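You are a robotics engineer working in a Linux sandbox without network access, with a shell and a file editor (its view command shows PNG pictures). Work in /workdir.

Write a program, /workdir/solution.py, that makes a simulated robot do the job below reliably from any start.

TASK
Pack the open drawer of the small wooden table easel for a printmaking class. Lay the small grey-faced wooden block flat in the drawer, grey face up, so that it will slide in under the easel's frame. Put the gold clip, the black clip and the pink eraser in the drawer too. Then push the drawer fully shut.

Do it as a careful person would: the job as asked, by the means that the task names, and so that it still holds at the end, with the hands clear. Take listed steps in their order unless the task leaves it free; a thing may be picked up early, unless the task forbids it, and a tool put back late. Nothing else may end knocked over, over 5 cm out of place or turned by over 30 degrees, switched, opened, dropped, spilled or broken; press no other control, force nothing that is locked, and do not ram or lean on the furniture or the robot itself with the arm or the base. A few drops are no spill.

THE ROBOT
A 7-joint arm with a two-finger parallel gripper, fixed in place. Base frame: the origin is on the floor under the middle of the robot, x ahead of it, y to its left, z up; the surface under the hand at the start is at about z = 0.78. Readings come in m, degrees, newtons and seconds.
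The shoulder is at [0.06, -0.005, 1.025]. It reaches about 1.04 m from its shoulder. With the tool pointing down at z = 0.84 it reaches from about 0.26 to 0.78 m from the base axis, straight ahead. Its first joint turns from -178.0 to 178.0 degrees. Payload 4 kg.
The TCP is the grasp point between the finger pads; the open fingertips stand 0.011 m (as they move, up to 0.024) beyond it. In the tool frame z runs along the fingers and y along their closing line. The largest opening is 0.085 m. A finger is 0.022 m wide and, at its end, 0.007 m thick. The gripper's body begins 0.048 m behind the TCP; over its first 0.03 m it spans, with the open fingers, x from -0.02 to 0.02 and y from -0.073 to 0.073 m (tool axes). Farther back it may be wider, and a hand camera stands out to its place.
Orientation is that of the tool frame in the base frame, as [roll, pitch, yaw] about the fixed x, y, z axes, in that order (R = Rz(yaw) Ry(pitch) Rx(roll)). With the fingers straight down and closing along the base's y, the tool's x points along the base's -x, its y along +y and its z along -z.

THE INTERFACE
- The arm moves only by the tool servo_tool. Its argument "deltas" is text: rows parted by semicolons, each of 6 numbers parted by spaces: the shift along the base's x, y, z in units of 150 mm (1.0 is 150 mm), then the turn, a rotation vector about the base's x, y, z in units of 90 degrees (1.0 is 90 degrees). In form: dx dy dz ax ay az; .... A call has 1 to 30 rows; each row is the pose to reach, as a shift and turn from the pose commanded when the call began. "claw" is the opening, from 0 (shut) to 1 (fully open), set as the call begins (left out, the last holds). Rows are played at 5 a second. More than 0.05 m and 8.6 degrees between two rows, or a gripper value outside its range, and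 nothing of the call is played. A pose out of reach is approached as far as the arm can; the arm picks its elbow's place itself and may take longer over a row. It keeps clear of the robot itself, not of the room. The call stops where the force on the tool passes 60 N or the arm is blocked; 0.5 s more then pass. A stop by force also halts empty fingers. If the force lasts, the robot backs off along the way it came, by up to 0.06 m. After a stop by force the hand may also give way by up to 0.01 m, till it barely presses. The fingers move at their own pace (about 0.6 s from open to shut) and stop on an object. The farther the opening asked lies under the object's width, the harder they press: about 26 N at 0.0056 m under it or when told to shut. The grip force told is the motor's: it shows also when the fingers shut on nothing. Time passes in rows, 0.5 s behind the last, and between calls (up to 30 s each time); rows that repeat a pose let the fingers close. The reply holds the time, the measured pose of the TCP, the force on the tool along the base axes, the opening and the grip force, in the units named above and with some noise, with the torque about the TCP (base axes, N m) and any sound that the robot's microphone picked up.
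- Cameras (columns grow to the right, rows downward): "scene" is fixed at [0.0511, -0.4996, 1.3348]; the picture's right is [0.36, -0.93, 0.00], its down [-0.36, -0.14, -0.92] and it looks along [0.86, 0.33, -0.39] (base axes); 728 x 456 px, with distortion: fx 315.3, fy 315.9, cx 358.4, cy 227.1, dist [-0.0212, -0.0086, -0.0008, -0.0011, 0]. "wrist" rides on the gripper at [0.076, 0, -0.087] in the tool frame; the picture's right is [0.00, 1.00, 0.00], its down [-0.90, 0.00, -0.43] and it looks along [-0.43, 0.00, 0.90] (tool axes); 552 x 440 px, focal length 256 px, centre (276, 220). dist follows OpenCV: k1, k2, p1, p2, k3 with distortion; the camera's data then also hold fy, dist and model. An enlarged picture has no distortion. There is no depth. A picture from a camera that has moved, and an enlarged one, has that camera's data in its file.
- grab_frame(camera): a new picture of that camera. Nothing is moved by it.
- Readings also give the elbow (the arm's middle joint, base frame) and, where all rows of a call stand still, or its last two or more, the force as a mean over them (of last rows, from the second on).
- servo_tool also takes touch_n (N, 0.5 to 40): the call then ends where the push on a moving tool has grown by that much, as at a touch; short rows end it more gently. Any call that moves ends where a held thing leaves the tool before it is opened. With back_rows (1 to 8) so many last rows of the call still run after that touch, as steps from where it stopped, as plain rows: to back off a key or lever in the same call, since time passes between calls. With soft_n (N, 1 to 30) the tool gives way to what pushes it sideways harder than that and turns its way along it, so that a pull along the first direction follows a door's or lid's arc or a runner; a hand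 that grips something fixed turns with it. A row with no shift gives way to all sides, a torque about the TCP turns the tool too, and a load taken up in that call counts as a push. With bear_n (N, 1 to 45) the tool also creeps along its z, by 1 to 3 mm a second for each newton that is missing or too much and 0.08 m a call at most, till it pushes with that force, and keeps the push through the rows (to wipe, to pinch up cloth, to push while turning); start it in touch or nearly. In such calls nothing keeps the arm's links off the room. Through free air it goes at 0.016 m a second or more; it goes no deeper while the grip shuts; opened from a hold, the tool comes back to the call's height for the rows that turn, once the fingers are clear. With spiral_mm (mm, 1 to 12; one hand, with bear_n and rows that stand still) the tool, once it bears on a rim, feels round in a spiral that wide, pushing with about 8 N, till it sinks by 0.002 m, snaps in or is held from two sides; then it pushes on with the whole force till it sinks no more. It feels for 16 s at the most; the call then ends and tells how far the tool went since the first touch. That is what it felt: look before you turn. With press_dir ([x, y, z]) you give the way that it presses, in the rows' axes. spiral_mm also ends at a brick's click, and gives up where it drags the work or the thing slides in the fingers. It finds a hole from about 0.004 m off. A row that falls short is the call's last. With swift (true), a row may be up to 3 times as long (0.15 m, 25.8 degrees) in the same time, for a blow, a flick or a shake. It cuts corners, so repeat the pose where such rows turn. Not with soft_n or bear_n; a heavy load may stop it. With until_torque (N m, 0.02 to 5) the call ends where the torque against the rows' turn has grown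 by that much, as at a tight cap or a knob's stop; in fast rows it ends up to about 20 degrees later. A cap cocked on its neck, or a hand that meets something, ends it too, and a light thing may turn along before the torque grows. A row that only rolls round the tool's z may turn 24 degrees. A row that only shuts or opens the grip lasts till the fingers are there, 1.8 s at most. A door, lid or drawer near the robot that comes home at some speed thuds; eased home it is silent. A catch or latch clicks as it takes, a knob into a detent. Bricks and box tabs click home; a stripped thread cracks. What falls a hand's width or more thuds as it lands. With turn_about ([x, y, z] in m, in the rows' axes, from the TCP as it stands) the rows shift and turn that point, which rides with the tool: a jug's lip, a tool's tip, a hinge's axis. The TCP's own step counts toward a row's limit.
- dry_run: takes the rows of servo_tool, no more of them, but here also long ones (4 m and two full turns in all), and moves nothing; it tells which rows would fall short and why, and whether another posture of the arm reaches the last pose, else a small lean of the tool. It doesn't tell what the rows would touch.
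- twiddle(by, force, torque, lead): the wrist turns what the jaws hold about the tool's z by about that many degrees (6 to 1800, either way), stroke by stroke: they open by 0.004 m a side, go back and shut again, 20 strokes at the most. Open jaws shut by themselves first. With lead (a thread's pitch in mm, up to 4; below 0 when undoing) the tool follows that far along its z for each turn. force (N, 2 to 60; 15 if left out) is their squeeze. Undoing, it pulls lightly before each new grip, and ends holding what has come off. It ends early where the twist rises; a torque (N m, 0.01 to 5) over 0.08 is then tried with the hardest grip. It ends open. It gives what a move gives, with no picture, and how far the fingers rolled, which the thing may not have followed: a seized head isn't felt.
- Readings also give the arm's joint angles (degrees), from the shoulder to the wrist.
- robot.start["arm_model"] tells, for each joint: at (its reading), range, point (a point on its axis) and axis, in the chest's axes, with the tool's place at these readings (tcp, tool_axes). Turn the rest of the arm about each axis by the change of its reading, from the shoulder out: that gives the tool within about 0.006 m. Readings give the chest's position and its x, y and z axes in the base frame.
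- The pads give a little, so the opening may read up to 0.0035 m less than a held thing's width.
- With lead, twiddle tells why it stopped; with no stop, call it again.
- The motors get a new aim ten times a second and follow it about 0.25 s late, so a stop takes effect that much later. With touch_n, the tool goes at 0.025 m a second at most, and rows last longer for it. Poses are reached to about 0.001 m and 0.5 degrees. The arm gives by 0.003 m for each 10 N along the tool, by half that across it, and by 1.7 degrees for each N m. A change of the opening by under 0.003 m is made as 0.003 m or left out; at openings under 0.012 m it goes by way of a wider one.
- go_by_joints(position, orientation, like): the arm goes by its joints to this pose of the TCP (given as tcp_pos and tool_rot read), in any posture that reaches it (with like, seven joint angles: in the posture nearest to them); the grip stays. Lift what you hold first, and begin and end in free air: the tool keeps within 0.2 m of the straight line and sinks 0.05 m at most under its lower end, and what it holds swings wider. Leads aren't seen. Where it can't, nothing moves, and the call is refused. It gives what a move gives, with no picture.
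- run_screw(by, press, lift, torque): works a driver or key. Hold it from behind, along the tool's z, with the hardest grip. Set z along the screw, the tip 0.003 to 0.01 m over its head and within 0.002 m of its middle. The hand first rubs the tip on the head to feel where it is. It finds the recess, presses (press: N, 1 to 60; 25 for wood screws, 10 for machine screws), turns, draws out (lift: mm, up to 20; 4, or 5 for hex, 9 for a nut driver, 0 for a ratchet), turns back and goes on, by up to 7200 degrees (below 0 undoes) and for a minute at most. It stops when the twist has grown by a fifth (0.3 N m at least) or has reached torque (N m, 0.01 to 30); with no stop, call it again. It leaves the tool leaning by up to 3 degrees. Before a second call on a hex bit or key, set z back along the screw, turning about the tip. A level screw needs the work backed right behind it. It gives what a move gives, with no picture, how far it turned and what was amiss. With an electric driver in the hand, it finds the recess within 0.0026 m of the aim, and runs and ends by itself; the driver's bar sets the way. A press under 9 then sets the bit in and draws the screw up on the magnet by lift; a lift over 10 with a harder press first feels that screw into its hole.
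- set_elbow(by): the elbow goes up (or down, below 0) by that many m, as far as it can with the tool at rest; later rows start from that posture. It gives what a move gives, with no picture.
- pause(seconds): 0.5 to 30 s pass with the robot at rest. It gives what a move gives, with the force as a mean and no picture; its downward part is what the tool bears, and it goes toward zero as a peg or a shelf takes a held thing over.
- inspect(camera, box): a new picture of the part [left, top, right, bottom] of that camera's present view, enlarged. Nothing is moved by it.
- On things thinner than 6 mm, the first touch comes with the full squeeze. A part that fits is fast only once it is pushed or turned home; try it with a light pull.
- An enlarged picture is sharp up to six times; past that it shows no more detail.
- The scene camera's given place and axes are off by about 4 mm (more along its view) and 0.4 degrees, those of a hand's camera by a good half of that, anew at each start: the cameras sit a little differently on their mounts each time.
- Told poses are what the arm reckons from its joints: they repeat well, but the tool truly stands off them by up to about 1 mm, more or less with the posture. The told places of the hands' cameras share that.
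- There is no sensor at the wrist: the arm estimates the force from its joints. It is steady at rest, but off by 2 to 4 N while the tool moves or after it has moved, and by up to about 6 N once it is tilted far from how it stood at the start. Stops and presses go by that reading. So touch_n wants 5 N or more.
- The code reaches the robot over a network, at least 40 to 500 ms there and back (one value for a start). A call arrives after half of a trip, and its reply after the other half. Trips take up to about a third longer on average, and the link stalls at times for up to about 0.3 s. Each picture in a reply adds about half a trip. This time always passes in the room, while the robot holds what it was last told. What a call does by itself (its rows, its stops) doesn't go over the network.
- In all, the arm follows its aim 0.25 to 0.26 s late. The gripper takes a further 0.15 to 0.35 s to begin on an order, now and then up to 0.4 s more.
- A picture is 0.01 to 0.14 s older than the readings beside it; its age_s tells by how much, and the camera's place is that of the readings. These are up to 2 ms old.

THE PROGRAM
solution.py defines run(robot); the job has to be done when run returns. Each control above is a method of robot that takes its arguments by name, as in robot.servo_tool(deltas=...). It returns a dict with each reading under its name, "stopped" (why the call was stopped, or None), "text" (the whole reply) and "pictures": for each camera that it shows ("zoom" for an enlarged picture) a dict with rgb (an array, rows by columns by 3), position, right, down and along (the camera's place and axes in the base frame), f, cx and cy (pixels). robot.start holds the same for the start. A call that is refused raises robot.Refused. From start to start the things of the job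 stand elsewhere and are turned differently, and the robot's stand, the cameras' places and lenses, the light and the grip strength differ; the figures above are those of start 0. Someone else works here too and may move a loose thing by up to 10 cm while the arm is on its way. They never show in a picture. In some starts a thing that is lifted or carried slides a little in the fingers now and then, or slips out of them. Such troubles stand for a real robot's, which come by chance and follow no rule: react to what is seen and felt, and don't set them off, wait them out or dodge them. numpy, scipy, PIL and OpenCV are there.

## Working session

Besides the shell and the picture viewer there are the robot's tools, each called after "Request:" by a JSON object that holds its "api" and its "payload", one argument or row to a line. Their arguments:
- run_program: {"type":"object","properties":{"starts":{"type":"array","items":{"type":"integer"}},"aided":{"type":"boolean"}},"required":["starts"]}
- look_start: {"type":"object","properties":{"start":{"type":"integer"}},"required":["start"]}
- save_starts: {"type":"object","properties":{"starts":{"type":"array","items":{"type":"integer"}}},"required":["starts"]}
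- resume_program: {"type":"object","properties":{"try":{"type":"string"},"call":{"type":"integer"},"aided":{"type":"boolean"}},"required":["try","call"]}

Start 0 reads:
clock: 0.0
tcp_pos: [0.4347, -0.1509, 1.0971]
tool_rot: [-180.0, 0.0, 180.0]
ft_force: [0.0, 0.0, 0.0]
ft_torque: [0.0, 0.0, 0.0]
gripper_width: 0.0853
finger_force: 0.1
joint angles: [1.5, 13.0, 30.8, 83.7, -6.6, 85.1, -150.8]
elbow: [0.1581, -0.0039, 1.4339]
chest position: [-0.0001, -0.0, 1.0248]
chest axes: [[1.0, -0.0004, 0.0], [0.0004, 1.0, 0.0], [0.0, 0.0, 1.0]]
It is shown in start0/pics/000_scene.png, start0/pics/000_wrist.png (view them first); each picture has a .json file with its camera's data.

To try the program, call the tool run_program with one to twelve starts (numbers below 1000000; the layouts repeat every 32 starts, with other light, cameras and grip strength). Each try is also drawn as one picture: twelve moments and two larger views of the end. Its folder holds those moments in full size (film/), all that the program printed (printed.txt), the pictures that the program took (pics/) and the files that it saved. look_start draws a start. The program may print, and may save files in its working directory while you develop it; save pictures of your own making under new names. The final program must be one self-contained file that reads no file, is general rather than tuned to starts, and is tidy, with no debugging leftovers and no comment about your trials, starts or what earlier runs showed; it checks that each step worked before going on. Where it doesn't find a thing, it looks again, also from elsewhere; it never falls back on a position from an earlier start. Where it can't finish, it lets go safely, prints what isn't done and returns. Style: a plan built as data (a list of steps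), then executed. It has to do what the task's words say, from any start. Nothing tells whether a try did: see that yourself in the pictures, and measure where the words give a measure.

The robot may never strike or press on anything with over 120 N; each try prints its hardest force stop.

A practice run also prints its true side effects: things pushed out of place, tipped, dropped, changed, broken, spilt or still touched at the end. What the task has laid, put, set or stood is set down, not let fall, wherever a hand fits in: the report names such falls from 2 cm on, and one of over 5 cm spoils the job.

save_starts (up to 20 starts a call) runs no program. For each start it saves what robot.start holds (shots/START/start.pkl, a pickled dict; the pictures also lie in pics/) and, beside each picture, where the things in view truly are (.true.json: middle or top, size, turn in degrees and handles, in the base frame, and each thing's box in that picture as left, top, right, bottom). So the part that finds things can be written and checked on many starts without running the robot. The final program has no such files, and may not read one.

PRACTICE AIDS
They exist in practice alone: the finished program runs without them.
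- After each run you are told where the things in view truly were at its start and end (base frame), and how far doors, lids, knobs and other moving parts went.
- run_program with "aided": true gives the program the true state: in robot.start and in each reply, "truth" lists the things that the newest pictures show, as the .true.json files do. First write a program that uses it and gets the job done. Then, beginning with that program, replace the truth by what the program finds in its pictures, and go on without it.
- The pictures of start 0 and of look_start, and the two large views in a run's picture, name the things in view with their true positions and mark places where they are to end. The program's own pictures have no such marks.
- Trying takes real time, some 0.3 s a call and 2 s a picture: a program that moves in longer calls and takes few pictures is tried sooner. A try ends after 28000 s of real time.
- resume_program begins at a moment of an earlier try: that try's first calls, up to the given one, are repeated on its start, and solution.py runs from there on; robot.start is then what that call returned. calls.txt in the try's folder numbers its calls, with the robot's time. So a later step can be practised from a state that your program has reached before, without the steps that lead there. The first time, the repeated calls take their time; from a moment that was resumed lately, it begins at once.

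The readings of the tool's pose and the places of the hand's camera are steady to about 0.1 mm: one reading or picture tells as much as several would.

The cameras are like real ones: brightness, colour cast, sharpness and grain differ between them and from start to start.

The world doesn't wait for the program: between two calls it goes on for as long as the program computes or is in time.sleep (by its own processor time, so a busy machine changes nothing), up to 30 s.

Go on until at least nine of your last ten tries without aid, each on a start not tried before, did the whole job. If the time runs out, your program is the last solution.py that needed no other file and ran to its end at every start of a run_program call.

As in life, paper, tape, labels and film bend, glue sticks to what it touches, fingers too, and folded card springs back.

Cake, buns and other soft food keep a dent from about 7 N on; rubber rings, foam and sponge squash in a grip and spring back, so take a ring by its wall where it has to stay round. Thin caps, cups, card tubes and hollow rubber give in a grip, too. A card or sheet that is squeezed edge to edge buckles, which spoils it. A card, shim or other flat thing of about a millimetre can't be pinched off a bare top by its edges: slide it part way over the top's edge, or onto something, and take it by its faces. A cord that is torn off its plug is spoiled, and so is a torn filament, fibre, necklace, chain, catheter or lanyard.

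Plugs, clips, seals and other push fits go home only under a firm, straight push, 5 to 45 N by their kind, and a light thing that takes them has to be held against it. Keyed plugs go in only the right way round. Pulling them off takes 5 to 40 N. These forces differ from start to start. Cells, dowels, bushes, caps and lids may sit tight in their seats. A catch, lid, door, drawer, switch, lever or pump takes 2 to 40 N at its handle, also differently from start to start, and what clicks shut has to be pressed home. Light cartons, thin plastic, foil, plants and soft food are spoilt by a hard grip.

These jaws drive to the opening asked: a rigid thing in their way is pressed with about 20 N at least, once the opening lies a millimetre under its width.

```bash
cd /workdir; ls -laR . | head -50; cat start0/pics/*.json; nproc; free -g; python3 -c "import numpy, scipy, cv2, PIL; print(numpy.__version__, scipy.__version__, cv2.__version__, PIL.__version__)"
```

```text
.:
total 16
drwxr-xr-x  4 agent agent 4096 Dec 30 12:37 .
drwxr-xr-x 22 root  root  4096 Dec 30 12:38 ..
drwxr-xr-x  2 agent agent 4096 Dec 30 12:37 pics
drwxr-xr-x  3 agent agent 4096 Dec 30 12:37 start0

./pics:
total 8
drwxr-xr-x 2 agent agent 4096 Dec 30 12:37 .
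drwxr-xr-x 4 agent agent 4096 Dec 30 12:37 ..

./start0:
total 12
drwxr-xr-x 3 agent agent 4096 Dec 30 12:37 .
drwxr-xr-x 4 agent agent 4096 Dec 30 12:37 ..
drwxr-xr-x 2 agent agent 4096 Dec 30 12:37 pics

./start0/pics:
total 784
drwxr-xr-x 2 agent agent   4096 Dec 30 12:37 .
drwxr-xr-x 3 agent agent   4096 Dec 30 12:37 ..
-rw-r--r-- 1 agent agent    280 Jan  1  1970 000_scene.json
-rw-r--r-- 1 agent agent 448499 Jan  1  1970 000_scene.png
-rw-r--r-- 1 agent agent    196 Jan  1  1970 000_wrist.json
-rw-r--r-- 1 agent agent 334442 Jan  1  1970 000_wrist.png
{"position": [0.0511, -0.4996, 1.3348], "right": [0.3564, -0.9343, 0.0], "down": [-0.3622, -0.1382, -0.9218], "along": [0.8613, 0.3285, -0.3877], "f": 315.3, "cx": 358.4, "cy": 227.1, "fy": 315.9, "dist": [-0.0212, -0.0086, -0.0008, -0.0011, 0], "model": "radial", "age_s": 0.128}{"position": [0.3577, -0.1512, 1.1836], "right": [0.0006, 1.0, 0.0009], "down": [0.9027, -0.0009, 0.4304], "along": [0.4304, 0.0006, -0.9027], "f": 256.1, "cx": 276.0, "cy": 220.0, "age_s": 0.112}2
               total        used        free      shared  buff/cache   available
Mem:               3           0           3           0           0           3
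Swap:              0           0           0
2.3.5 1.16.1 4.12.0 12.3.0
```

View /workdir/start0/pics/000_scene.png

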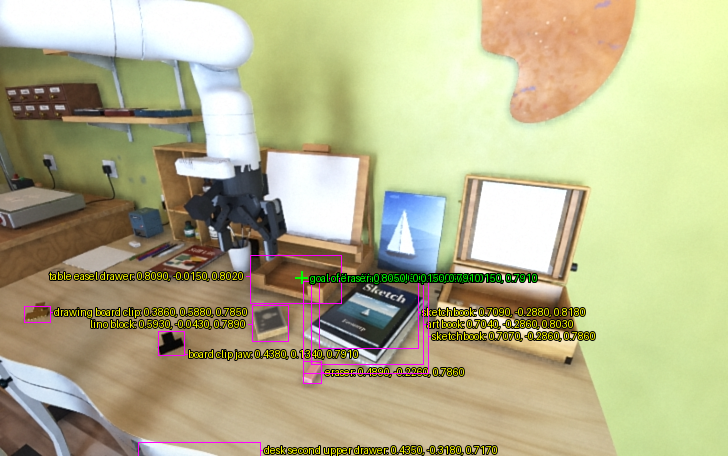

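View /workdir/start0/pics/000_wrist.png

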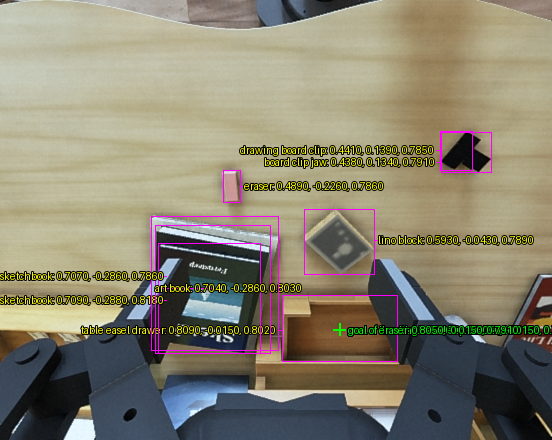

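Request:
{"api": "save_starts", "payload": {
  "starts": [0,1,2,3,4,5,6,7,8,9,10,11,12,13,14,15]
}}

```text
shots/0: start.pkl, pics/000_scene.true.json, pics/000_wrist.true.json
shots/1: start.pkl, pics/000_scene.true.json, pics/000_wrist.true.json
shots/2: start.pkl, pics/000_scene.true.json, pics/000_wrist.true.json
shots/3: start.pkl, pics/000_scene.true.json, pics/000_wrist.true.json
shots/4: start.pkl, pics/000_scene.true.json, pics/000_wrist.true.json
shots/5: start.pkl, pics/000_scene.true.json, pics/000_wrist.true.json
shots/6: start.pkl, pics/000_scene.true.json, pics/000_wrist.true.json
shots/7: start.pkl, pics/000_scene.true.json, pics/000_wrist.true.json
shots/8: start.pkl, pics/000_scene.true.json, pics/000_wrist.true.json
shots/9: start.pkl, pics/000_scene.true.json, pics/000_wrist.true.json
shots/10: start.pkl, pics/000_scene.true.json, pics/000_wrist.true.json
shots/11: start.pkl, pics/000_scene.true.json, pics/000_wrist.true.json
shots/12: start.pkl, pics/000_scene.true.json, pics/000_wrist.true.json
shots/13: start.pkl, pics/000_scene.true.json, pics/000_wrist.true.json
shots/14: start.pkl, pics/000_scene.true.json, pics/000_wrist.true.json
shots/15: start.pkl, pics/000_scene.true.json, pics/000_wrist.true.json
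```

```bash
cd /workdir; ls -R shots/0; cat shots/0/pics/000_scene.true.json; echo; cat shots/0/pics/000_wrist.true.json; python3 -c "
import pickle
d=pickle.load(open('shots/0/start.pkl','rb'))
for k,v in d.items():
    if k=='pictures':
        for c,p in v.items(): print(c,{a:(b.shape if a=='rgb' else b) for a,b in p.items()})
    else: print(k,v)
"
```

```text
shots/0:
pics
start.pkl

shots/0/pics:
000_scene.json
000_scene.png
000_scene.true.json
000_wrist.json
000_wrist.png
000_wrist.true.json
{"time_s": 0.0, "things": [{"name": "lino block", "centre": [0.593, -0.043, 0.789], "size": [0.1, 0.075, 0.019], "yaw": -135.0, "tilt": 0, "foot_top_z": [0.78, 0.799], "box": [252, 305, 288, 341]}, {"name": "table easel drawer compartment", "top": [0.805, -0.015, 0.791], "size": [0.224, 0.15], "yaw": -90.0}, {"name": "drawing board clip", "centre": [0.386, 0.588, 0.785], "size": [0.052, 0.052, 0.009], "yaw": -45.0, "tilt": 0, "foot_top_z": [0.78, 0.789], "box": [24, 306, 50, 322]}, {"name": "drawing board clip", "centre": [0.441, 0.139, 0.785], "size": [0.052, 0.052, 0.009], "yaw": -30.0, "tilt": 0, "foot_top_z": [0.78, 0.789]}, {"name": "eraser", "centre": [0.489, -0.226, 0.786], "size": [0.05, 0.022, 0.013], "yaw": -178.0, "tilt": 0, "foot_top_z": [0.78, 0.793], "box": [303, 361, 321, 383]}, {"name": "table easel drawer", "centre": [0.809, -0.015, 0.802], "handles": [[0.715, -0.015, 0.798]], "moves": "slides", "axis": [-1.0, 0.0, 0.0], "now": 0.11, "shut_open": [0.0, 0.12], "box": [250, 255, 341, 303]}, {"name": "sketchbook", "centre": [0.709, -0.288, 0.818], "size": [0.17, 0.23, 0.009], "yaw": -101.0, "tilt": 0, "foot_top_z": [0.814, 0.823], "box": [319, 278, 418, 348]}, {"name": "desk second upper drawer", "centre": [0.435, -0.318, 0.717], "handles": [[0.245, -0.51, 0.728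]], "moves": "slides", "axis": [-1.0, 0.0, 0.0], "now": 0.0, "shut_open": [0.0, 0.336], "box": [138, 442, 260, 482]}, {"name": "board clip jaw", "centre": [0.438, 0.134, 0.791], "handles": [[0.448, 0.152, 0.799]], "moves": "turns", "axis": [-0.87, 0.5, 0.0], "pivot": [0.438, 0.134, 0.789], "now": -0.0, "shut_open": [0.0, 28.0], "box": [158, 331, 184, 355]}, {"name": "art book", "centre": [0.704, -0.286, 0.803], "size": [0.19, 0.26, 0.022], "yaw": -103.0, "tilt": 0, "foot_top_z": [0.792, 0.814], "box": [311, 280, 423, 364]}, {"name": "sketchbook", "centre": [0.707, -0.286, 0.786], "size": [0.22, 0.29, 0.012], "yaw": -101.0, "tilt": 0, "foot_top_z": [0.78, 0.792], "box": [303, 281, 428, 373]}]}
{"time_s": 0.0, "things": [{"name": "lino block", "centre": [0.593, -0.043, 0.789], "size": [0.1, 0.075, 0.019], "yaw": -135.0, "tilt": 0, "foot_top_z": [0.78, 0.799], "box": [304, 209, 374, 274]}, {"name": "table easel drawer compartment", "top": [0.805, -0.015, 0.791], "size": [0.224, 0.15], "yaw": -90.0}, {"name": "drawing board clip", "centre": [0.386, 0.588, 0.785], "size": [0.052, 0.052, 0.009], "yaw": -45.0, "tilt": 0, "foot_top_z": [0.78, 0.789]}, {"name": "drawing board clip", "centre": [0.441, 0.139, 0.785], "size": [0.052, 0.052, 0.009], "yaw": -30.0, "tilt": 0, "foot_top_z": [0.78, 0.789], "box": [440, 131, 472, 170]}, {"name": "eraser", "centre": [0.489, -0.226, 0.786], "size": [0.05, 0.022, 0.013], "yaw": -178.0, "tilt": 0, "foot_top_z": [0.78, 0.793], "box": [223, 170, 240, 202]}, {"name": "table easel drawer", "centre": [0.809, -0.015, 0.802], "handles": [[0.715, -0.015, 0.798]], "moves": "slides", "axis": [-1.0, 0.0, 0.0], "now": 0.11, "shut_open": [0.0, 0.12], "box": [282, 295, 397, 361]}, {"name": "sketchbook", "centre": [0.709, -0.288, 0.818], "size": [0.17, 0.23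, 0.009], "yaw": -101.0, "tilt": 0, "foot_top_z": [0.814, 0.823], "box": [158, 243, 260, 353]}, {"name": "desk second upper drawer", "centre": [0.435, -0.318, 0.717], "handles": [[0.245, -0.51, 0.728]], "moves": "slides", "axis": [-1.0, 0.0, 0.0], "now": 0.0, "shut_open": [0.0, 0.336]}, {"name": "board clip jaw", "centre": [0.438, 0.134, 0.791], "handles": [[0.448, 0.152, 0.799]], "moves": "turns", "axis": [-0.87, 0.5, 0.0], "pivot": [0.438, 0.134, 0.789], "now": -0.0, "shut_open": [0.0, 28.0], "box": [441, 132, 491, 172]}, {"name": "art book", "centre": [0.704, -0.286, 0.803], "size": [0.19, 0.26, 0.022], "yaw": -103.0, "tilt": 0, "foot_top_z": [0.792, 0.814], "box": [155, 225, 270, 353]}, {"name": "sketchbook", "centre": [0.707, -0.286, 0.786], "size": [0.22, 0.29, 0.012], "yaw": -101.0, "tilt": 0, "foot_top_z": [0.78, 0.792], "box": [151, 216, 278, 350]}]}stopped None
text clock: 0.0
tcp_pos: [0.4347, -0.1509, 1.0971]
tool_rot: [-180.0, 0.0, 180.0]
ft_force: [0.0, 0.0, 0.0]
ft_torque: [0.0, 0.0, 0.0]
gripper_width: 0.0853
finger_force: 0.1
joint angles: [1.5, 13.0, 30.8, 83.7, -6.6, 85.1, -150.8]
elbow: [0.1581, -0.0039, 1.4339]
chest position: [-0.0001, -0.0, 1.0248]
chest axes: [[1.0, -0.0004, 0.0], [0.0004, 1.0, 0.0], [0.0, 0.0, 1.0]]
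clock 0.0
tcp_pos [0.4347, -0.1509, 1.0971]
tool_rot [-180.0, 0.0, 180.0]
ft_force [0.0, 0.0, 0.0]
ft_torque [0.0, 0.0, 0.0]
gripper_width 0.0853
finger_force 0.1
joint angles [1.5, 13.0, 30.8, 83.7, -6.6, 85.1, -150.8]
elbow [0.1581, -0.0039, 1.4339]
chest position [-0.0001, -0.0, 1.0248]
chest axes [[1.0, -0.0004, 0.0], [0.0004, 1.0, 0.0], [0.0, 0.0, 1.0]]
scene {'position': array([ 0.0511, -0.4996,  1.3348]), 'right': array([ 0.3564, -0.9343,  0.    ]), 'down': array([-0.3622, -0.1382, -0.9218]), 'along': array([ 0.8613,  0.3285, -0.3877]), 'f': 315.3, 'cx': 358.4, 'cy': 227.1, 'fy': 315.9, 'dist': array([-0.0212, -0.0086, -0.0008, -0.0011,  0.    ]), 'model': 'radial', 'age_s': 0.128, 'rgb': (456, 728, 3)}
wrist {'position': array([ 0.3577, -0.1512,  1.1836]), 'right': array([6.e-04, 1.e+00, 9.e-04]), 'down': array([ 9.027e-01, -9.000e-04,  4.304e-01]), 'along': array([ 4.304e-01,  6.000e-04, -9.027e-01]), 'f': 256.1, 'cx': 276.0, 'cy': 220.0, 'age_s': 0.112, 'rgb': (440, 552, 3)}
arm_model {'at': [1.47, 12.99, 30.76, 83.74, -6.62, 85.06, -150.81], 'range': [[-175.0, 175.0], [-126.0, 126.0], [-175.0, 175.0], [2.0, 145.0], [-175.0, 175.0], [-117.0, 117.0], [-175.0, 175.0]], 'point': [[0.06, 0.0, -0.1284], [0.0601, -0.0054, 0.0], [0.1076, -0.0105, 0.205], [0.1579, -0.0038, 0.4093], [0.3422, -0.0995, 0.3907], [0.4344, -0.1509, 0.3816], [0.4345, -0.1508, 0.2141]], 'axis': [[0.0, 0.0, 1.0], [-0.0257, 0.9997, 0.0], [-0.2247, -0.0058, -0.9744], [0.4761, 0.8718, -0.115], [-0.8696, 0.4862, 0.0857], [0.488, 0.8729, -0.0001], [-0.0003, 0.0003, 1.0]], 'slides': [False, False, False, False, False, False, False], 'tcp': [0.4346, -0.1508, 0.0721], 'tool_axes': [[-1.0, 0.0003, -0.0003], [0.0003, 1.0, -0.0003], [0.0003, -0.0003, -1.0]]}
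```

Request:
{"api": "save_starts", "payload": {
  "starts": [16,17,18,19]
}}

```text
shots/16: start.pkl, pics/000_scene.true.json, pics/000_wrist.true.json
shots/17: start.pkl, pics/000_scene.true.json, pics/000_wrist.true.json
shots/18: start.pkl, pics/000_scene.true.json, pics/000_wrist.true.json
shots/19: start.pkl, pics/000_scene.true.json, pics/000_wrist.true.json
```

```bash
cd /workdir; cat > tab.py <<'E'
import pickle,json,sys,glob,os
for s in sorted(int(os.path.basename(p)) for p in glob.glob('shots/*')):
    d=pickle.load(open(f'shots/{s}/start.pkl','rb'))
    print('==',s,d['tcp_pos'],d['tool_rot'],d['chest position'],d['pictures']['scene']['position'],d['pictures']['scene']['along'], d['pictures']['scene']['f'], d['pictures']['wrist']['f'])
    t=json.load(open(f'shots/{s}/pics/000_scene.true.json'))['things']
    for o in t:
        n=o['name']
        if 'desk' in n: continue
        print('   ',n,o.get('centre',o.get('top')),o.get('size',''),o.get('yaw',''),o.get('tilt',''),o.get('now',''),o.get('handles',''),o.get('axis','') , 'box' in o)
E
python3 tab.py
```

```text
== 0 [0.4347, -0.1509, 1.0971] [-180.0, 0.0, 180.0] [-0.0001, -0.0, 1.0248] [ 0.0511 -0.4996  1.3348] [ 0.8613  0.3285 -0.3877] 315.3 256.1
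    lino block [0.593, -0.043, 0.789] [0.1, 0.075, 0.019] -135.0 0    True
    table easel drawer compartment [0.805, -0.015, 0.791] [0.224, 0.15] -90.0     False
    drawing board clip [0.386, 0.588, 0.785] [0.052, 0.052, 0.009] -45.0 0    True
    drawing board clip [0.441, 0.139, 0.785] [0.052, 0.052, 0.009] -30.0 0    False
    eraser [0.489, -0.226, 0.786] [0.05, 0.022, 0.013] -178.0 0    True
    table easel drawer [0.809, -0.015, 0.802]    0.11 [[0.715, -0.015, 0.798]] [-1.0, 0.0, 0.0] True
    sketchbook [0.709, -0.288, 0.818] [0.17, 0.23, 0.009] -101.0 0    True
    board clip jaw [0.438, 0.134, 0.791]    -0.0 [[0.448, 0.152, 0.799]] [-0.87, 0.5, 0.0] True
    art book [0.704, -0.286, 0.803] [0.19, 0.26, 0.022] -103.0 0    True
    sketchbook [0.707, -0.286, 0.786] [0.22, 0.29, 0.012] -101.0 0    True
== 1 [0.4417, -0.1278, 1.056] [-180.0, 0.0, -180.0] [0.0001, 0.0001, 1.0247] [0.0506 0.4993 1.3345] [ 0.4845 -0.572  -0.6618] 391.4 256.1
    lino block [0.547, 0.016, 0.789] [0.1, 0.075, 0.019] 88.0 0    True
    table easel drawer compartment [0.805, 0.035, 0.791] [0.224, 0.15] -90.0     False
    drawing board clip [0.411, 0.496, 0.785] [0.052, 0.052, 0.009] 70.0 0    True
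    drawing board clip [0.393, 0.221, 0.785] [0.052, 0.052, 0.009] -103.0 0    True
    eraser [0.286, -0.261, 0.786] [0.05, 0.022, 0.013] 6.0 0    True
    table easel drawer [0.809, 0.035, 0.802]    0.11 [[0.715, 0.035, 0.798]] [-1.0, 0.0, 0.0] True
    sketchbook [0.709, -0.238, 0.818] [0.17, 0.23, 0.009] -101.0 0    True
    art book [0.704, -0.236, 0.803] [0.19, 0.26, 0.022] -103.0 0    True
    sketchbook [0.707, -0.236, 0.786] [0.22, 0.29, 0.012] -101.0 0    True
    board clip jaw [0.387, 0.223, 0.791]    -0.0 [[0.407, 0.218, 0.799]] [0.23, 0.97, 0.0] True
== 2 [0.3678, 0.0819, 1.1374] [179.9, 0.1, -180.0] [-0.0002, -0.0, 1.0249] [0.0503 0.4991 1.4945] [ 0.261  -0.7023 -0.6624] 338.6 256.1
    lino block [0.36, 0.091, 0.789] [0.1, 0.075, 0.019] -160.0 0    True
    table easel drawer compartment [0.805, 0.035, 0.791] [0.224, 0.15] -90.0     False
    drawing board clip [0.368, 0.387, 0.785] [0.052, 0.052, 0.009] 0.0 0    True
    drawing board clip [0.574, 0.289, 0.785] [0.052, 0.052, 0.009] -174.0 0    True
    eraser [0.411, -0.276, 0.786] [0.05, 0.022, 0.013] -138.0 0    True
    table easel drawer [0.809, 0.035, 0.802]    0.11 [[0.715, 0.035, 0.798]] [-1.0, 0.0, 0.0] True
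== 3 [0.3801, 0.3085, 1.0799] [180.0, 0.0, -180.0] [0.0001, -0.0002, 1.0247] [ 0.0505 -0.4992  1.4945] [ 0.4123  0.6221 -0.6656] 392.6 256.1
    lino block [0.335, -0.134, 0.789] [0.1, 0.075, 0.019] -55.0 0    True
    table easel drawer compartment [0.805, -0.015, 0.791] [0.224, 0.15] -90.0     False
    drawing board clip [0.385, 0.621, 0.785] [0.052, 0.052, 0.009] 50.0 0    True
    drawing board clip [0.37, 0.446, 0.785] [0.052, 0.052, 0.009] -16.0 0    False
    eraser [0.482, -0.141, 0.786] [0.05, 0.022, 0.013] 107.0 0    True
    table easel drawer [0.809, -0.015, 0.802]    0.11 [[0.715, -0.015, 0.798]] [-1.0, 0.0, 0.0] True
    board clip jaw [0.368, 0.44, 0.791]    -0.0 [[0.374, 0.46, 0.799]] [-0.96, 0.27, 0.0] True
    board clip jaw [0.39, 0.617, 0.791]    -0.0 [[0.373, 0.63, 0.799]] [-0.64, -0.77, 0.0] True
== 4 [0.3617, -0.2571, 1.0976] [180.0, -0.1, 179.9] [0.0, -0.0001, 1.0247] [0.0502 0.649  1.3346] [ 0.1201 -0.7791 -0.6153] 336.8 256.1
    lino block [0.449, 0.041, 0.789] [0.1, 0.075, 0.019] 133.0 0    True
    table easel drawer compartment [0.855, -0.015, 0.791] [0.224, 0.15] -90.0     False
    drawing board clip [0.567, 0.515, 0.785] [0.052, 0.052, 0.009] -28.0 0    True
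    drawing board clip [0.547, 0.328, 0.785] [0.052, 0.052, 0.009] -111.0 0    True
    eraser [0.49, -0.293, 0.786] [0.05, 0.022, 0.013] 94.0 0    True
    table easel drawer [0.859, -0.015, 0.802]    0.11 [[0.765, -0.015, 0.798]] [-1.0, 0.0, 0.0] True
== 5 [0.4217, -0.1853, 1.135] [-179.9, 0.1, -179.9] [0.0001, -0.0, 1.0249] [ 0.051  -0.6495  1.4946] [ 0.7411  0.4382 -0.5087] 348.6 256.1
    lino block [0.396, 0.019, 0.789] [0.1, 0.075, 0.019] -87.0 0    True
    table easel drawer compartment [0.805, 0.035, 0.791] [0.224, 0.15] -90.0     False
    drawing board clip [0.296, 0.458, 0.785] [0.052, 0.052, 0.009] 95.0 0    True
    drawing board clip [0.603, 0.486, 0.785] [0.052, 0.052, 0.009] 51.0 0    True
    eraser [0.45, -0.123, 0.786] [0.05, 0.022, 0.013] -131.0 0    True
    table easel drawer [0.809, 0.035, 0.802]    0.11 [[0.715, 0.035, 0.798]] [-1.0, 0.0, 0.0] True
    sketchbook [0.709, -0.238, 0.818] [0.17, 0.23, 0.009] -101.0 0    True
    art book [0.704, -0.236, 0.803] [0.19, 0.26, 0.022] -103.0 0    True
== 6 [0.4488, -0.1003, 1.1445] [-180.0, 0.0, 180.0] [0.0001, 0.0, 1.0249] [ 0.0504 -0.4991  1.3346] [ 0.3416  0.7379 -0.582 ] 367.1 256.1
    lino block [0.301, 0.109, 0.789] [0.1, 0.075, 0.019] -108.0 0    True
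    table easel drawer compartment [0.805, -0.015, 0.791] [0.224, 0.15] -90.0     False
    drawing board clip [0.405, 0.161, 0.785] [0.052, 0.052, 0.009] 14.0 0    True
    eraser [0.494, -0.277, 0.786] [0.05, 0.022, 0.013] 34.0 0    True
    table easel drawer [0.809, -0.015, 0.802]    0.11 [[0.715, -0.015, 0.798]] [-1.0, 0.0, 0.0] True
    board clip jaw [0.406, 0.155, 0.791]    -0.0 [[0.401, 0.175, 0.799]] [-0.97, -0.24, 0.0] True
== 7 [0.4266, 0.1721, 1.079] [-179.9, 0.1, 179.9] [-0.0, 0.0001, 1.0249] [ 0.0507 -0.4994  1.3345] [ 0.6061  0.5153 -0.6059] 376.2 256.1
    lino block [0.41, 0.096, 0.789] [0.1, 0.075, 0.019] -63.0 0    True
    table easel drawer compartment [0.805, -0.015, 0.791] [0.224, 0.15] -90.0     False
    drawing board clip [0.416, 0.65, 0.785] [0.052, 0.052, 0.009] 22.0 0    True
    drawing board clip [0.655, 0.262, 0.785] [0.052, 0.052, 0.009] -19.0 0    True
    eraser [0.461, -0.47, 0.786] [0.05, 0.022, 0.013] 121.0 0    True
    table easel drawer [0.809, -0.015, 0.802]    0.11 [[0.715, -0.015, 0.798]] [-1.0, 0.0, 0.0] True
    board clip jaw [0.653, 0.256, 0.791]    -0.0 [[0.66, 0.276, 0.799]] [-0.95, 0.32, 0.0] True
    round brush [0.782, 0.211, 0.861] [0.006, 0.007, 0.174] 145.0 30    True
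    round brush [0.783, 0.231, 0.859] [0.006, 0.007, 0.166] 168.0 28    True
    round brush [0.793, 0.202, 0.852] [0.006, 0.007, 0.15] -169.0 29    True
    round brush [0.793, 0.239, 0.855] [0.006, 0.007, 0.158] 160.0 29    True
    round brush [0.8, 0.195, 0.855] [0.006, 0.007, 0.15] -179.0 22    True
    round brush [0.807, 0.24, 0.851] [0.006, 0.007, 0.15] 169.0 30    True
== 8 [0.3424, 0.3066, 1.0469] [180.0, 0.0, -180.0] [-0.0001, 0.0, 1.0248] [ 0.0506 -0.4989  1.3343] [ 0.3342  0.721  -0.607 ] 391.7 256.1
    lino block [0.639, 0.051, 0.789] [0.1, 0.075, 0.019] 26.0 0    True
    table easel drawer compartment [0.805, -0.015, 0.791] [0.224, 0.15] -90.0     False
    drawing board clip [0.311, 0.516, 0.785] [0.052, 0.052, 0.009] 141.0 0    True
    drawing board clip [0.326, 0.274, 0.785] [0.052, 0.052, 0.009] -52.0 0    True
    eraser [0.39, -0.289, 0.786] [0.05, 0.022, 0.013] -140.0 0    True
    table easel drawer [0.809, -0.015, 0.802]    0.11 [[0.715, -0.015, 0.798]] [-1.0, 0.0, 0.0] True
    board clip jaw [0.321, 0.27, 0.791]    -0.0 [[0.337, 0.283, 0.799]] [-0.61, 0.79, 0.0] True
    board clip jaw [0.315, 0.521, 0.791]    -0.0 [[0.302, 0.505, 0.799]] [0.78, -0.63, 0.0] True
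== 9 [0.4123, 0.1647, 1.0576] [180.0, 0.0, 179.9] [0.0, -0.0, 1.0248] [ 0.0507 -0.6493  1.4946] [ 0.6178  0.5069 -0.6011] 360.8 256.1
    lino block [0.51, 0.075, 0.789] [0.1, 0.075, 0.019] 65.0 0    True
    table easel drawer compartment [0.855, -0.065, 0.791] [0.224, 0.15] -90.0     False
    drawing board clip [0.478, 0.376, 0.785] [0.052, 0.052, 0.009] -171.0 0    True
    drawing board clip [0.585, 0.218, 0.785] [0.052, 0.052, 0.009] 71.0 0    True
    eraser [0.364, -0.259, 0.786] [0.05, 0.022, 0.013] 156.0 0    True
    table easel drawer [0.859, -0.065, 0.802]    0.11 [[0.765, -0.065, 0.798]] [-1.0, 0.0, 0.0] True
    board clip jaw [0.591, 0.216, 0.791]    -0.0 [[0.571, 0.222, 0.799]] [-0.32, -0.95, 0.0] True
    board clip jaw [0.477, 0.382, 0.791]    -0.0 [[0.48, 0.361, 0.799]] [0.99, 0.16, 0.0] True
== 10 [0.455, -0.0683, 1.0982] [180.0, 0.0, 180.0] [0.0, -0.0001, 1.0247] [0.051  0.4996 1.3345] [ 0.7409 -0.3237 -0.5885] 380.7 256.1
    lino block [0.343, 0.051, 0.789] [0.1, 0.075, 0.019] 84.0 0    True
    table easel drawer compartment [0.805, -0.015, 0.791] [0.224, 0.15] -90.0     False
    drawing board clip [0.539, 0.317, 0.785] [0.052, 0.052, 0.009] 164.0 0    True
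    drawing board clip [0.439, 0.402, 0.785] [0.052, 0.052, 0.009] -45.0 0    True
    eraser [0.424, -0.367, 0.786] [0.05, 0.022, 0.013] 172.0 0    True
    table easel drawer [0.809, -0.015, 0.802]    0.11 [[0.715, -0.015, 0.798]] [-1.0, 0.0, 0.0] True
    sketchbook [0.709, -0.288, 0.818] [0.17, 0.23, 0.009] -101.0 0    True
    art book [0.704, -0.286, 0.803] [0.19, 0.26, 0.022] -103.0 0    True
== 11 [0.4681, 0.254, 1.0956] [-180.0, 0.1, 179.9] [-0.0, -0.0, 1.0247] [0.0501 0.6491 1.3345] [ 0.0898 -0.7788 -0.6208] 361.6 256.1
    lino block [0.531, 0.078, 0.789] [0.1, 0.075, 0.019] -59.0 0    True
    table easel drawer compartment [0.855, 0.035, 0.791] [0.224, 0.15] -90.0     False
    drawing board clip [0.451, 0.466, 0.785] [0.052, 0.052, 0.009] -42.0 0    True
    drawing board clip [0.453, 0.185, 0.785] [0.052, 0.052, 0.009] 81.0 0    True
    eraser [0.518, -0.217, 0.786] [0.05, 0.022, 0.013] 152.0 0    True
    table easel drawer [0.859, 0.035, 0.802]    0.11 [[0.765, 0.035, 0.798]] [-1.0, 0.0, 0.0] True
    board clip jaw [0.459, 0.184, 0.791]    -0.0 [[0.438, 0.187, 0.799]] [-0.16, -0.99, 0.0] True
    board clip jaw [0.447, 0.462, 0.791]    -0.0 [[0.461, 0.477, 0.799]] [-0.75, 0.67, 0.0] True
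    round brush [0.832, 0.261, 0.861] [0.006, 0.007, 0.174] 145.0 30    True
    round brush [0.833, 0.281, 0.859] [0.006, 0.007, 0.166] 168.0 28    False
    round brush [0.843, 0.289, 0.855] [0.006, 0.007, 0.158] 160.0 29    False
    round brush [0.844, 0.252, 0.852] [0.006, 0.007, 0.15] -169.0 29    False
== 12 [0.4328, 0.1557, 1.0795] [179.9, 0.1, 179.9] [-0.0001, 0.0001, 1.0249] [ 0.0501 -0.6489  1.3347] [ 0.0959  0.8623 -0.4973] 373.5 256.1
    lino block [0.666, -0.067, 0.789] [0.1, 0.075, 0.019] 36.0 0    True
    table easel drawer compartment [0.855, -0.065, 0.791] [0.224, 0.15] -90.0     False
    drawing board clip [0.407, 0.315, 0.785] [0.052, 0.052, 0.009] -38.0 0    False
    drawing board clip [0.542, 0.429, 0.785] [0.052, 0.052, 0.009] 115.0 0    True
    eraser [0.401, -0.349, 0.786] [0.05, 0.022, 0.013] 123.0 0    True
    table easel drawer [0.859, -0.065, 0.802]    0.11 [[0.765, -0.065, 0.798]] [-1.0, 0.0, 0.0] True
    board clip jaw [0.403, 0.31, 0.791]    -0.0 [[0.416, 0.326, 0.799]] [-0.79, 0.61, 0.0] True
    board clip jaw [0.547, 0.432, 0.791]    -0.0 [[0.528, 0.423, 0.799]] [0.42, -0.91, 0.0] True
== 13 [0.4482, -0.3099, 1.0511] [180.0, 0.0, 180.0] [-0.0002, -0.0001, 1.0246] [0.0511 0.4997 1.4947] [ 0.8708 -0.2126 -0.4432] 310.9 256.1
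    lino block [0.321, -0.101, 0.789] [0.1, 0.075, 0.019] 14.0 0    True
    table easel drawer compartment [0.805, 0.035, 0.791] [0.224, 0.15] -90.0     False
    drawing board clip [0.531, 0.542, 0.785] [0.052, 0.052, 0.009] -111.0 0    True
    drawing board clip [0.435, 0.239, 0.785] [0.052, 0.052, 0.009] -22.0 0    True
    eraser [0.482, 0.015, 0.786] [0.05, 0.022, 0.013] -138.0 0    True
    table easel drawer [0.809, 0.035, 0.802]    0.11 [[0.715, 0.035, 0.798]] [-1.0, 0.0, 0.0] True
    sketchbook [0.709, -0.238, 0.818] [0.17, 0.23, 0.009] -101.0 0    True
    art book [0.704, -0.236, 0.803] [0.19, 0.26, 0.022] -103.0 0    True
    sketchbook [0.707, -0.236, 0.786] [0.22, 0.29, 0.012] -101.0 0    True
    pochade box clasp [0.797, -0.401, 0.845]    -0.0 [[0.807, -0.394, 0.844]] [-0.07, -1.0, 0.0] True
== 14 [0.4096, -0.2087, 1.1144] [-180.0, 0.0, 179.9] [-0.0001, 0.0001, 1.0248] [0.0523 0.6499 1.4934] [ 0.7703 -0.0529 -0.6355] 294.2 256.1
    lino block [0.43, 0.082, 0.789] [0.1, 0.075, 0.019] 118.0 0    True
    table easel drawer compartment [0.855, 0.035, 0.791] [0.224, 0.15] -90.0     False
    drawing board clip [0.351, 0.719, 0.785] [0.052, 0.052, 0.009] 7.0 0    True
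    drawing board clip [0.363, 0.431, 0.785] [0.052, 0.052, 0.009] 94.0 0    True
    eraser [0.577, -0.436, 0.786] [0.05, 0.022, 0.013] -140.0 0    True
    table easel drawer [0.859, 0.035, 0.802]    0.11 [[0.765, 0.035, 0.798]] [-1.0, 0.0, 0.0] True
== 15 [0.4265, -0.1207, 1.0743] [180.0, 0.1, 179.9] [-0.0001, -0.0, 1.0248] [ 0.0503 -0.499   1.3346] [ 0.2762  0.7841 -0.5559] 322.5 256.1
    lino block [0.619, 0.089, 0.789] [0.1, 0.075, 0.019] -68.0 0    True
    table easel drawer compartment [0.805, -0.015, 0.791] [0.224, 0.15] -90.0     False
    eraser [0.39, -0.315, 0.786] [0.05, 0.022, 0.013] -42.0 0    True
    table easel drawer [0.809, -0.015, 0.802]    0.11 [[0.715, -0.015, 0.798]] [-1.0, 0.0, 0.0] True
    sketchbook [0.709, -0.288, 0.818] [0.17, 0.23, 0.009] -101.0 0    True
    art book [0.704, -0.286, 0.803] [0.19, 0.26, 0.022] -103.0 0    True
    sketchbook [0.707, -0.286, 0.786] [0.22, 0.29, 0.012] -101.0 0    True
== 16 [0.4249, -0.1748, 1.0905] [-180.0, 0.0, -180.0] [0.0, 0.0001, 1.0246] [0.0507 0.4994 1.3345] [ 0.6124 -0.4251 -0.6665] 342.1 256.1
    lino block [0.481, 0.071, 0.789] [0.1, 0.075, 0.019] -20.0 0    True
    table easel drawer compartment [0.805, -0.015, 0.791] [0.224, 0.15] -90.0     False
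    drawing board clip [0.393, 0.528, 0.785] [0.052, 0.052, 0.009] 120.0 0    True
    drawing board clip [0.548, 0.547, 0.785] [0.052, 0.052, 0.009] -150.0 0    True
    eraser [0.288, -0.326, 0.786] [0.05, 0.022, 0.013] 143.0 0    True
    table easel drawer [0.809, -0.015, 0.802]    0.11 [[0.715, -0.015, 0.798]] [-1.0, 0.0, 0.0] True
    sketchbook [0.709, -0.288, 0.818] [0.17, 0.23, 0.009] -101.0 0    True
    art book [0.704, -0.286, 0.803] [0.19, 0.26, 0.022] -103.0 0    True
    sketchbook [0.707, -0.286, 0.786] [0.22, 0.29, 0.012] -101.0 0    True
== 17 [0.3437, 0.1528, 1.1403] [-179.9, 0.0, 180.0] [-0.0001, 0.0, 1.0248] [0.0508 0.4994 1.3346] [ 0.6518 -0.4844 -0.5835] 401.6 256.1
    lino block [0.634, -0.01, 0.789] [0.1, 0.075, 0.019] 134.0 0    True
    table easel drawer compartment [0.805, -0.015, 0.791] [0.224, 0.15] -90.0     False
    drawing board clip [0.332, 0.353, 0.785] [0.052, 0.052, 0.009] -70.0 0    True
    drawing board clip [0.41, 0.235, 0.785] [0.052, 0.052, 0.009] -179.0 0    True
    eraser [0.294, -0.332, 0.786] [0.05, 0.022, 0.013] -11.0 0    True
    table easel drawer [0.809, -0.015, 0.802]    0.11 [[0.715, -0.015, 0.798]] [-1.0, 0.0, 0.0] True
    board clip jaw [0.41, 0.241, 0.791]    -0.0 [[0.41, 0.22, 0.799]] [1.0, 0.01, 0.0] True
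    board clip jaw [0.326, 0.351, 0.791]    -0.0 [[0.346, 0.358, 0.799]] [-0.34, 0.94, 0.0] True
== 18 [0.4382, 0.1935, 1.0885] [-180.0, 0.0, -180.0] [-0.0, 0.0002, 1.0248] [ 0.0502 -0.4991  1.3346] [ 0.2062  0.7791 -0.592 ] 347.8 256.1
    lino block [0.372, 0.17, 0.789] [0.1, 0.075, 0.019] -85.0 0    True
    table easel drawer compartment [0.805, 0.035, 0.791] [0.224, 0.15] -90.0     False
    drawing board clip [0.529, 0.618, 0.785] [0.052, 0.052, 0.009] 124.0 0    True
    drawing board clip [0.356, 0.3, 0.785] [0.052, 0.052, 0.009] 37.0 0    True
    eraser [0.376, -0.124, 0.786] [0.05, 0.022, 0.013] -42.0 0    True
    table easel drawer [0.809, 0.035, 0.802]    0.11 [[0.715, 0.035, 0.798]] [-1.0, 0.0, 0.0] True
    board clip jaw [0.359, 0.295, 0.791]    -0.0 [[0.347, 0.312, 0.799]] [-0.8, -0.6, 0.0] True
    round brush [0.782, 0.261, 0.861] [0.006, 0.007, 0.174] 145.0 30    True
    round brush [0.783, 0.281, 0.859] [0.006, 0.007, 0.166] 168.0 28    True
    round brush [0.794, 0.252, 0.852] [0.006, 0.007, 0.15] -169.0 29    True
    round brush [0.8, 0.245, 0.855] [0.006, 0.007, 0.15] -179.0 22    True
    round brush [0.793, 0.289, 0.855] [0.006, 0.007, 0.158] 160.0 29    True
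    round brush [0.807, 0.29, 0.851] [0.006, 0.007, 0.15] 169.0 30    True
== 19 [0.4818, -0.0379, 1.08] [180.0, 0.1, 179.9] [-0.0, 0.0001, 1.0246] [ 0.0509 -0.4994  1.3346] [ 0.7059  0.4445 -0.5514] 370.4 256.1
    lino block [0.625, 0.153, 0.789] [0.1, 0.075, 0.019] 60.0 0    True
    table easel drawer compartment [0.805, -0.015, 0.791] [0.224, 0.15] -90.0     False
    drawing board clip [0.446, 0.256, 0.785] [0.052, 0.052, 0.009] 105.0 0    True
    drawing board clip [0.353, 0.133, 0.785] [0.052, 0.052, 0.009] 72.0 0    True
    eraser [0.323, -0.32, 0.786] [0.05, 0.022, 0.013] -65.0 0    True
    table easel drawer [0.809, -0.015, 0.802]    0.11 [[0.715, -0.015, 0.798]] [-1.0, 0.0, 0.0] True
    board clip jaw [0.359, 0.131, 0.791]    -0.0 [[0.339, 0.137, 0.799]] [-0.3, -0.95, 0.0] True
    board clip jaw [0.452, 0.258, 0.791]    -0.0 [[0.432, 0.252, 0.799]] [0.26, -0.97, 0.0] True
    canvas panel [0.899, -0.003, 1.041] [0.325, 0.004, 0.262] -90.0 17    True
    sketchbook [0.709, -0.288, 0.818] [0.17, 0.23, 0.009] -101.0 0    True
    art book [0.704, -0.286, 0.803] [0.19, 0.26, 0.022] -103.0 0    True
    sketchbook [0.707, -0.286, 0.786] [0.22, 0.29, 0.012] -101.0 0    True
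```

```bash
cd /workdir; ls pics | head -8; mkdir -p v; cat > mont.py <<'E'
import sys,pickle,numpy as np,cv2
def mont(ims,cols,out,scale=1):
    h=max(i.shape[0] for i in ims);w=max(i.shape[1] for i in ims)
    rows=(len(ims)+cols-1)//cols
    M=np.zeros((rows*h,cols*w,3),np.uint8)
    for k,i in enumerate(ims):
        M[(k//cols)*h:(k//cols)*h+i.shape[0],(k%cols)*w:(k%cols)*w+i.shape[1]]=i
    if scale!=1: M=cv2.resize(M,None,fx=scale,fy=scale,interpolation=cv2.INTER_AREA if scale<1 else cv2.INTER_CUBIC)
    cv2.imwrite(out,M[...,::-1])
if __name__=='__main__':
    for cam in ('scene','wrist'):
        for g in range(0,20,6 if cam=='scene' else 12):
            ims=[]
            for s in range(g,min(20,g+(6 if cam=='scene' else 12))):
                d=pickle.load(open(f'shots/{s}/start.pkl','rb'))
                im=d['pictures'][cam]['rgb'].copy()
                cv2.putText(im,str(s),(5,20),0,0.7,(255,0,0),2)
                ims.append(im)
            mont(ims,2 if cam=='scene' else 4,f'v/{cam}_{g}.png')
E
python3 mont.py; ls v
```

```text
scene_0.png
scene_12.png
scene_18.png
scene_6.png
wrist_0.png
wrist_12.png
```

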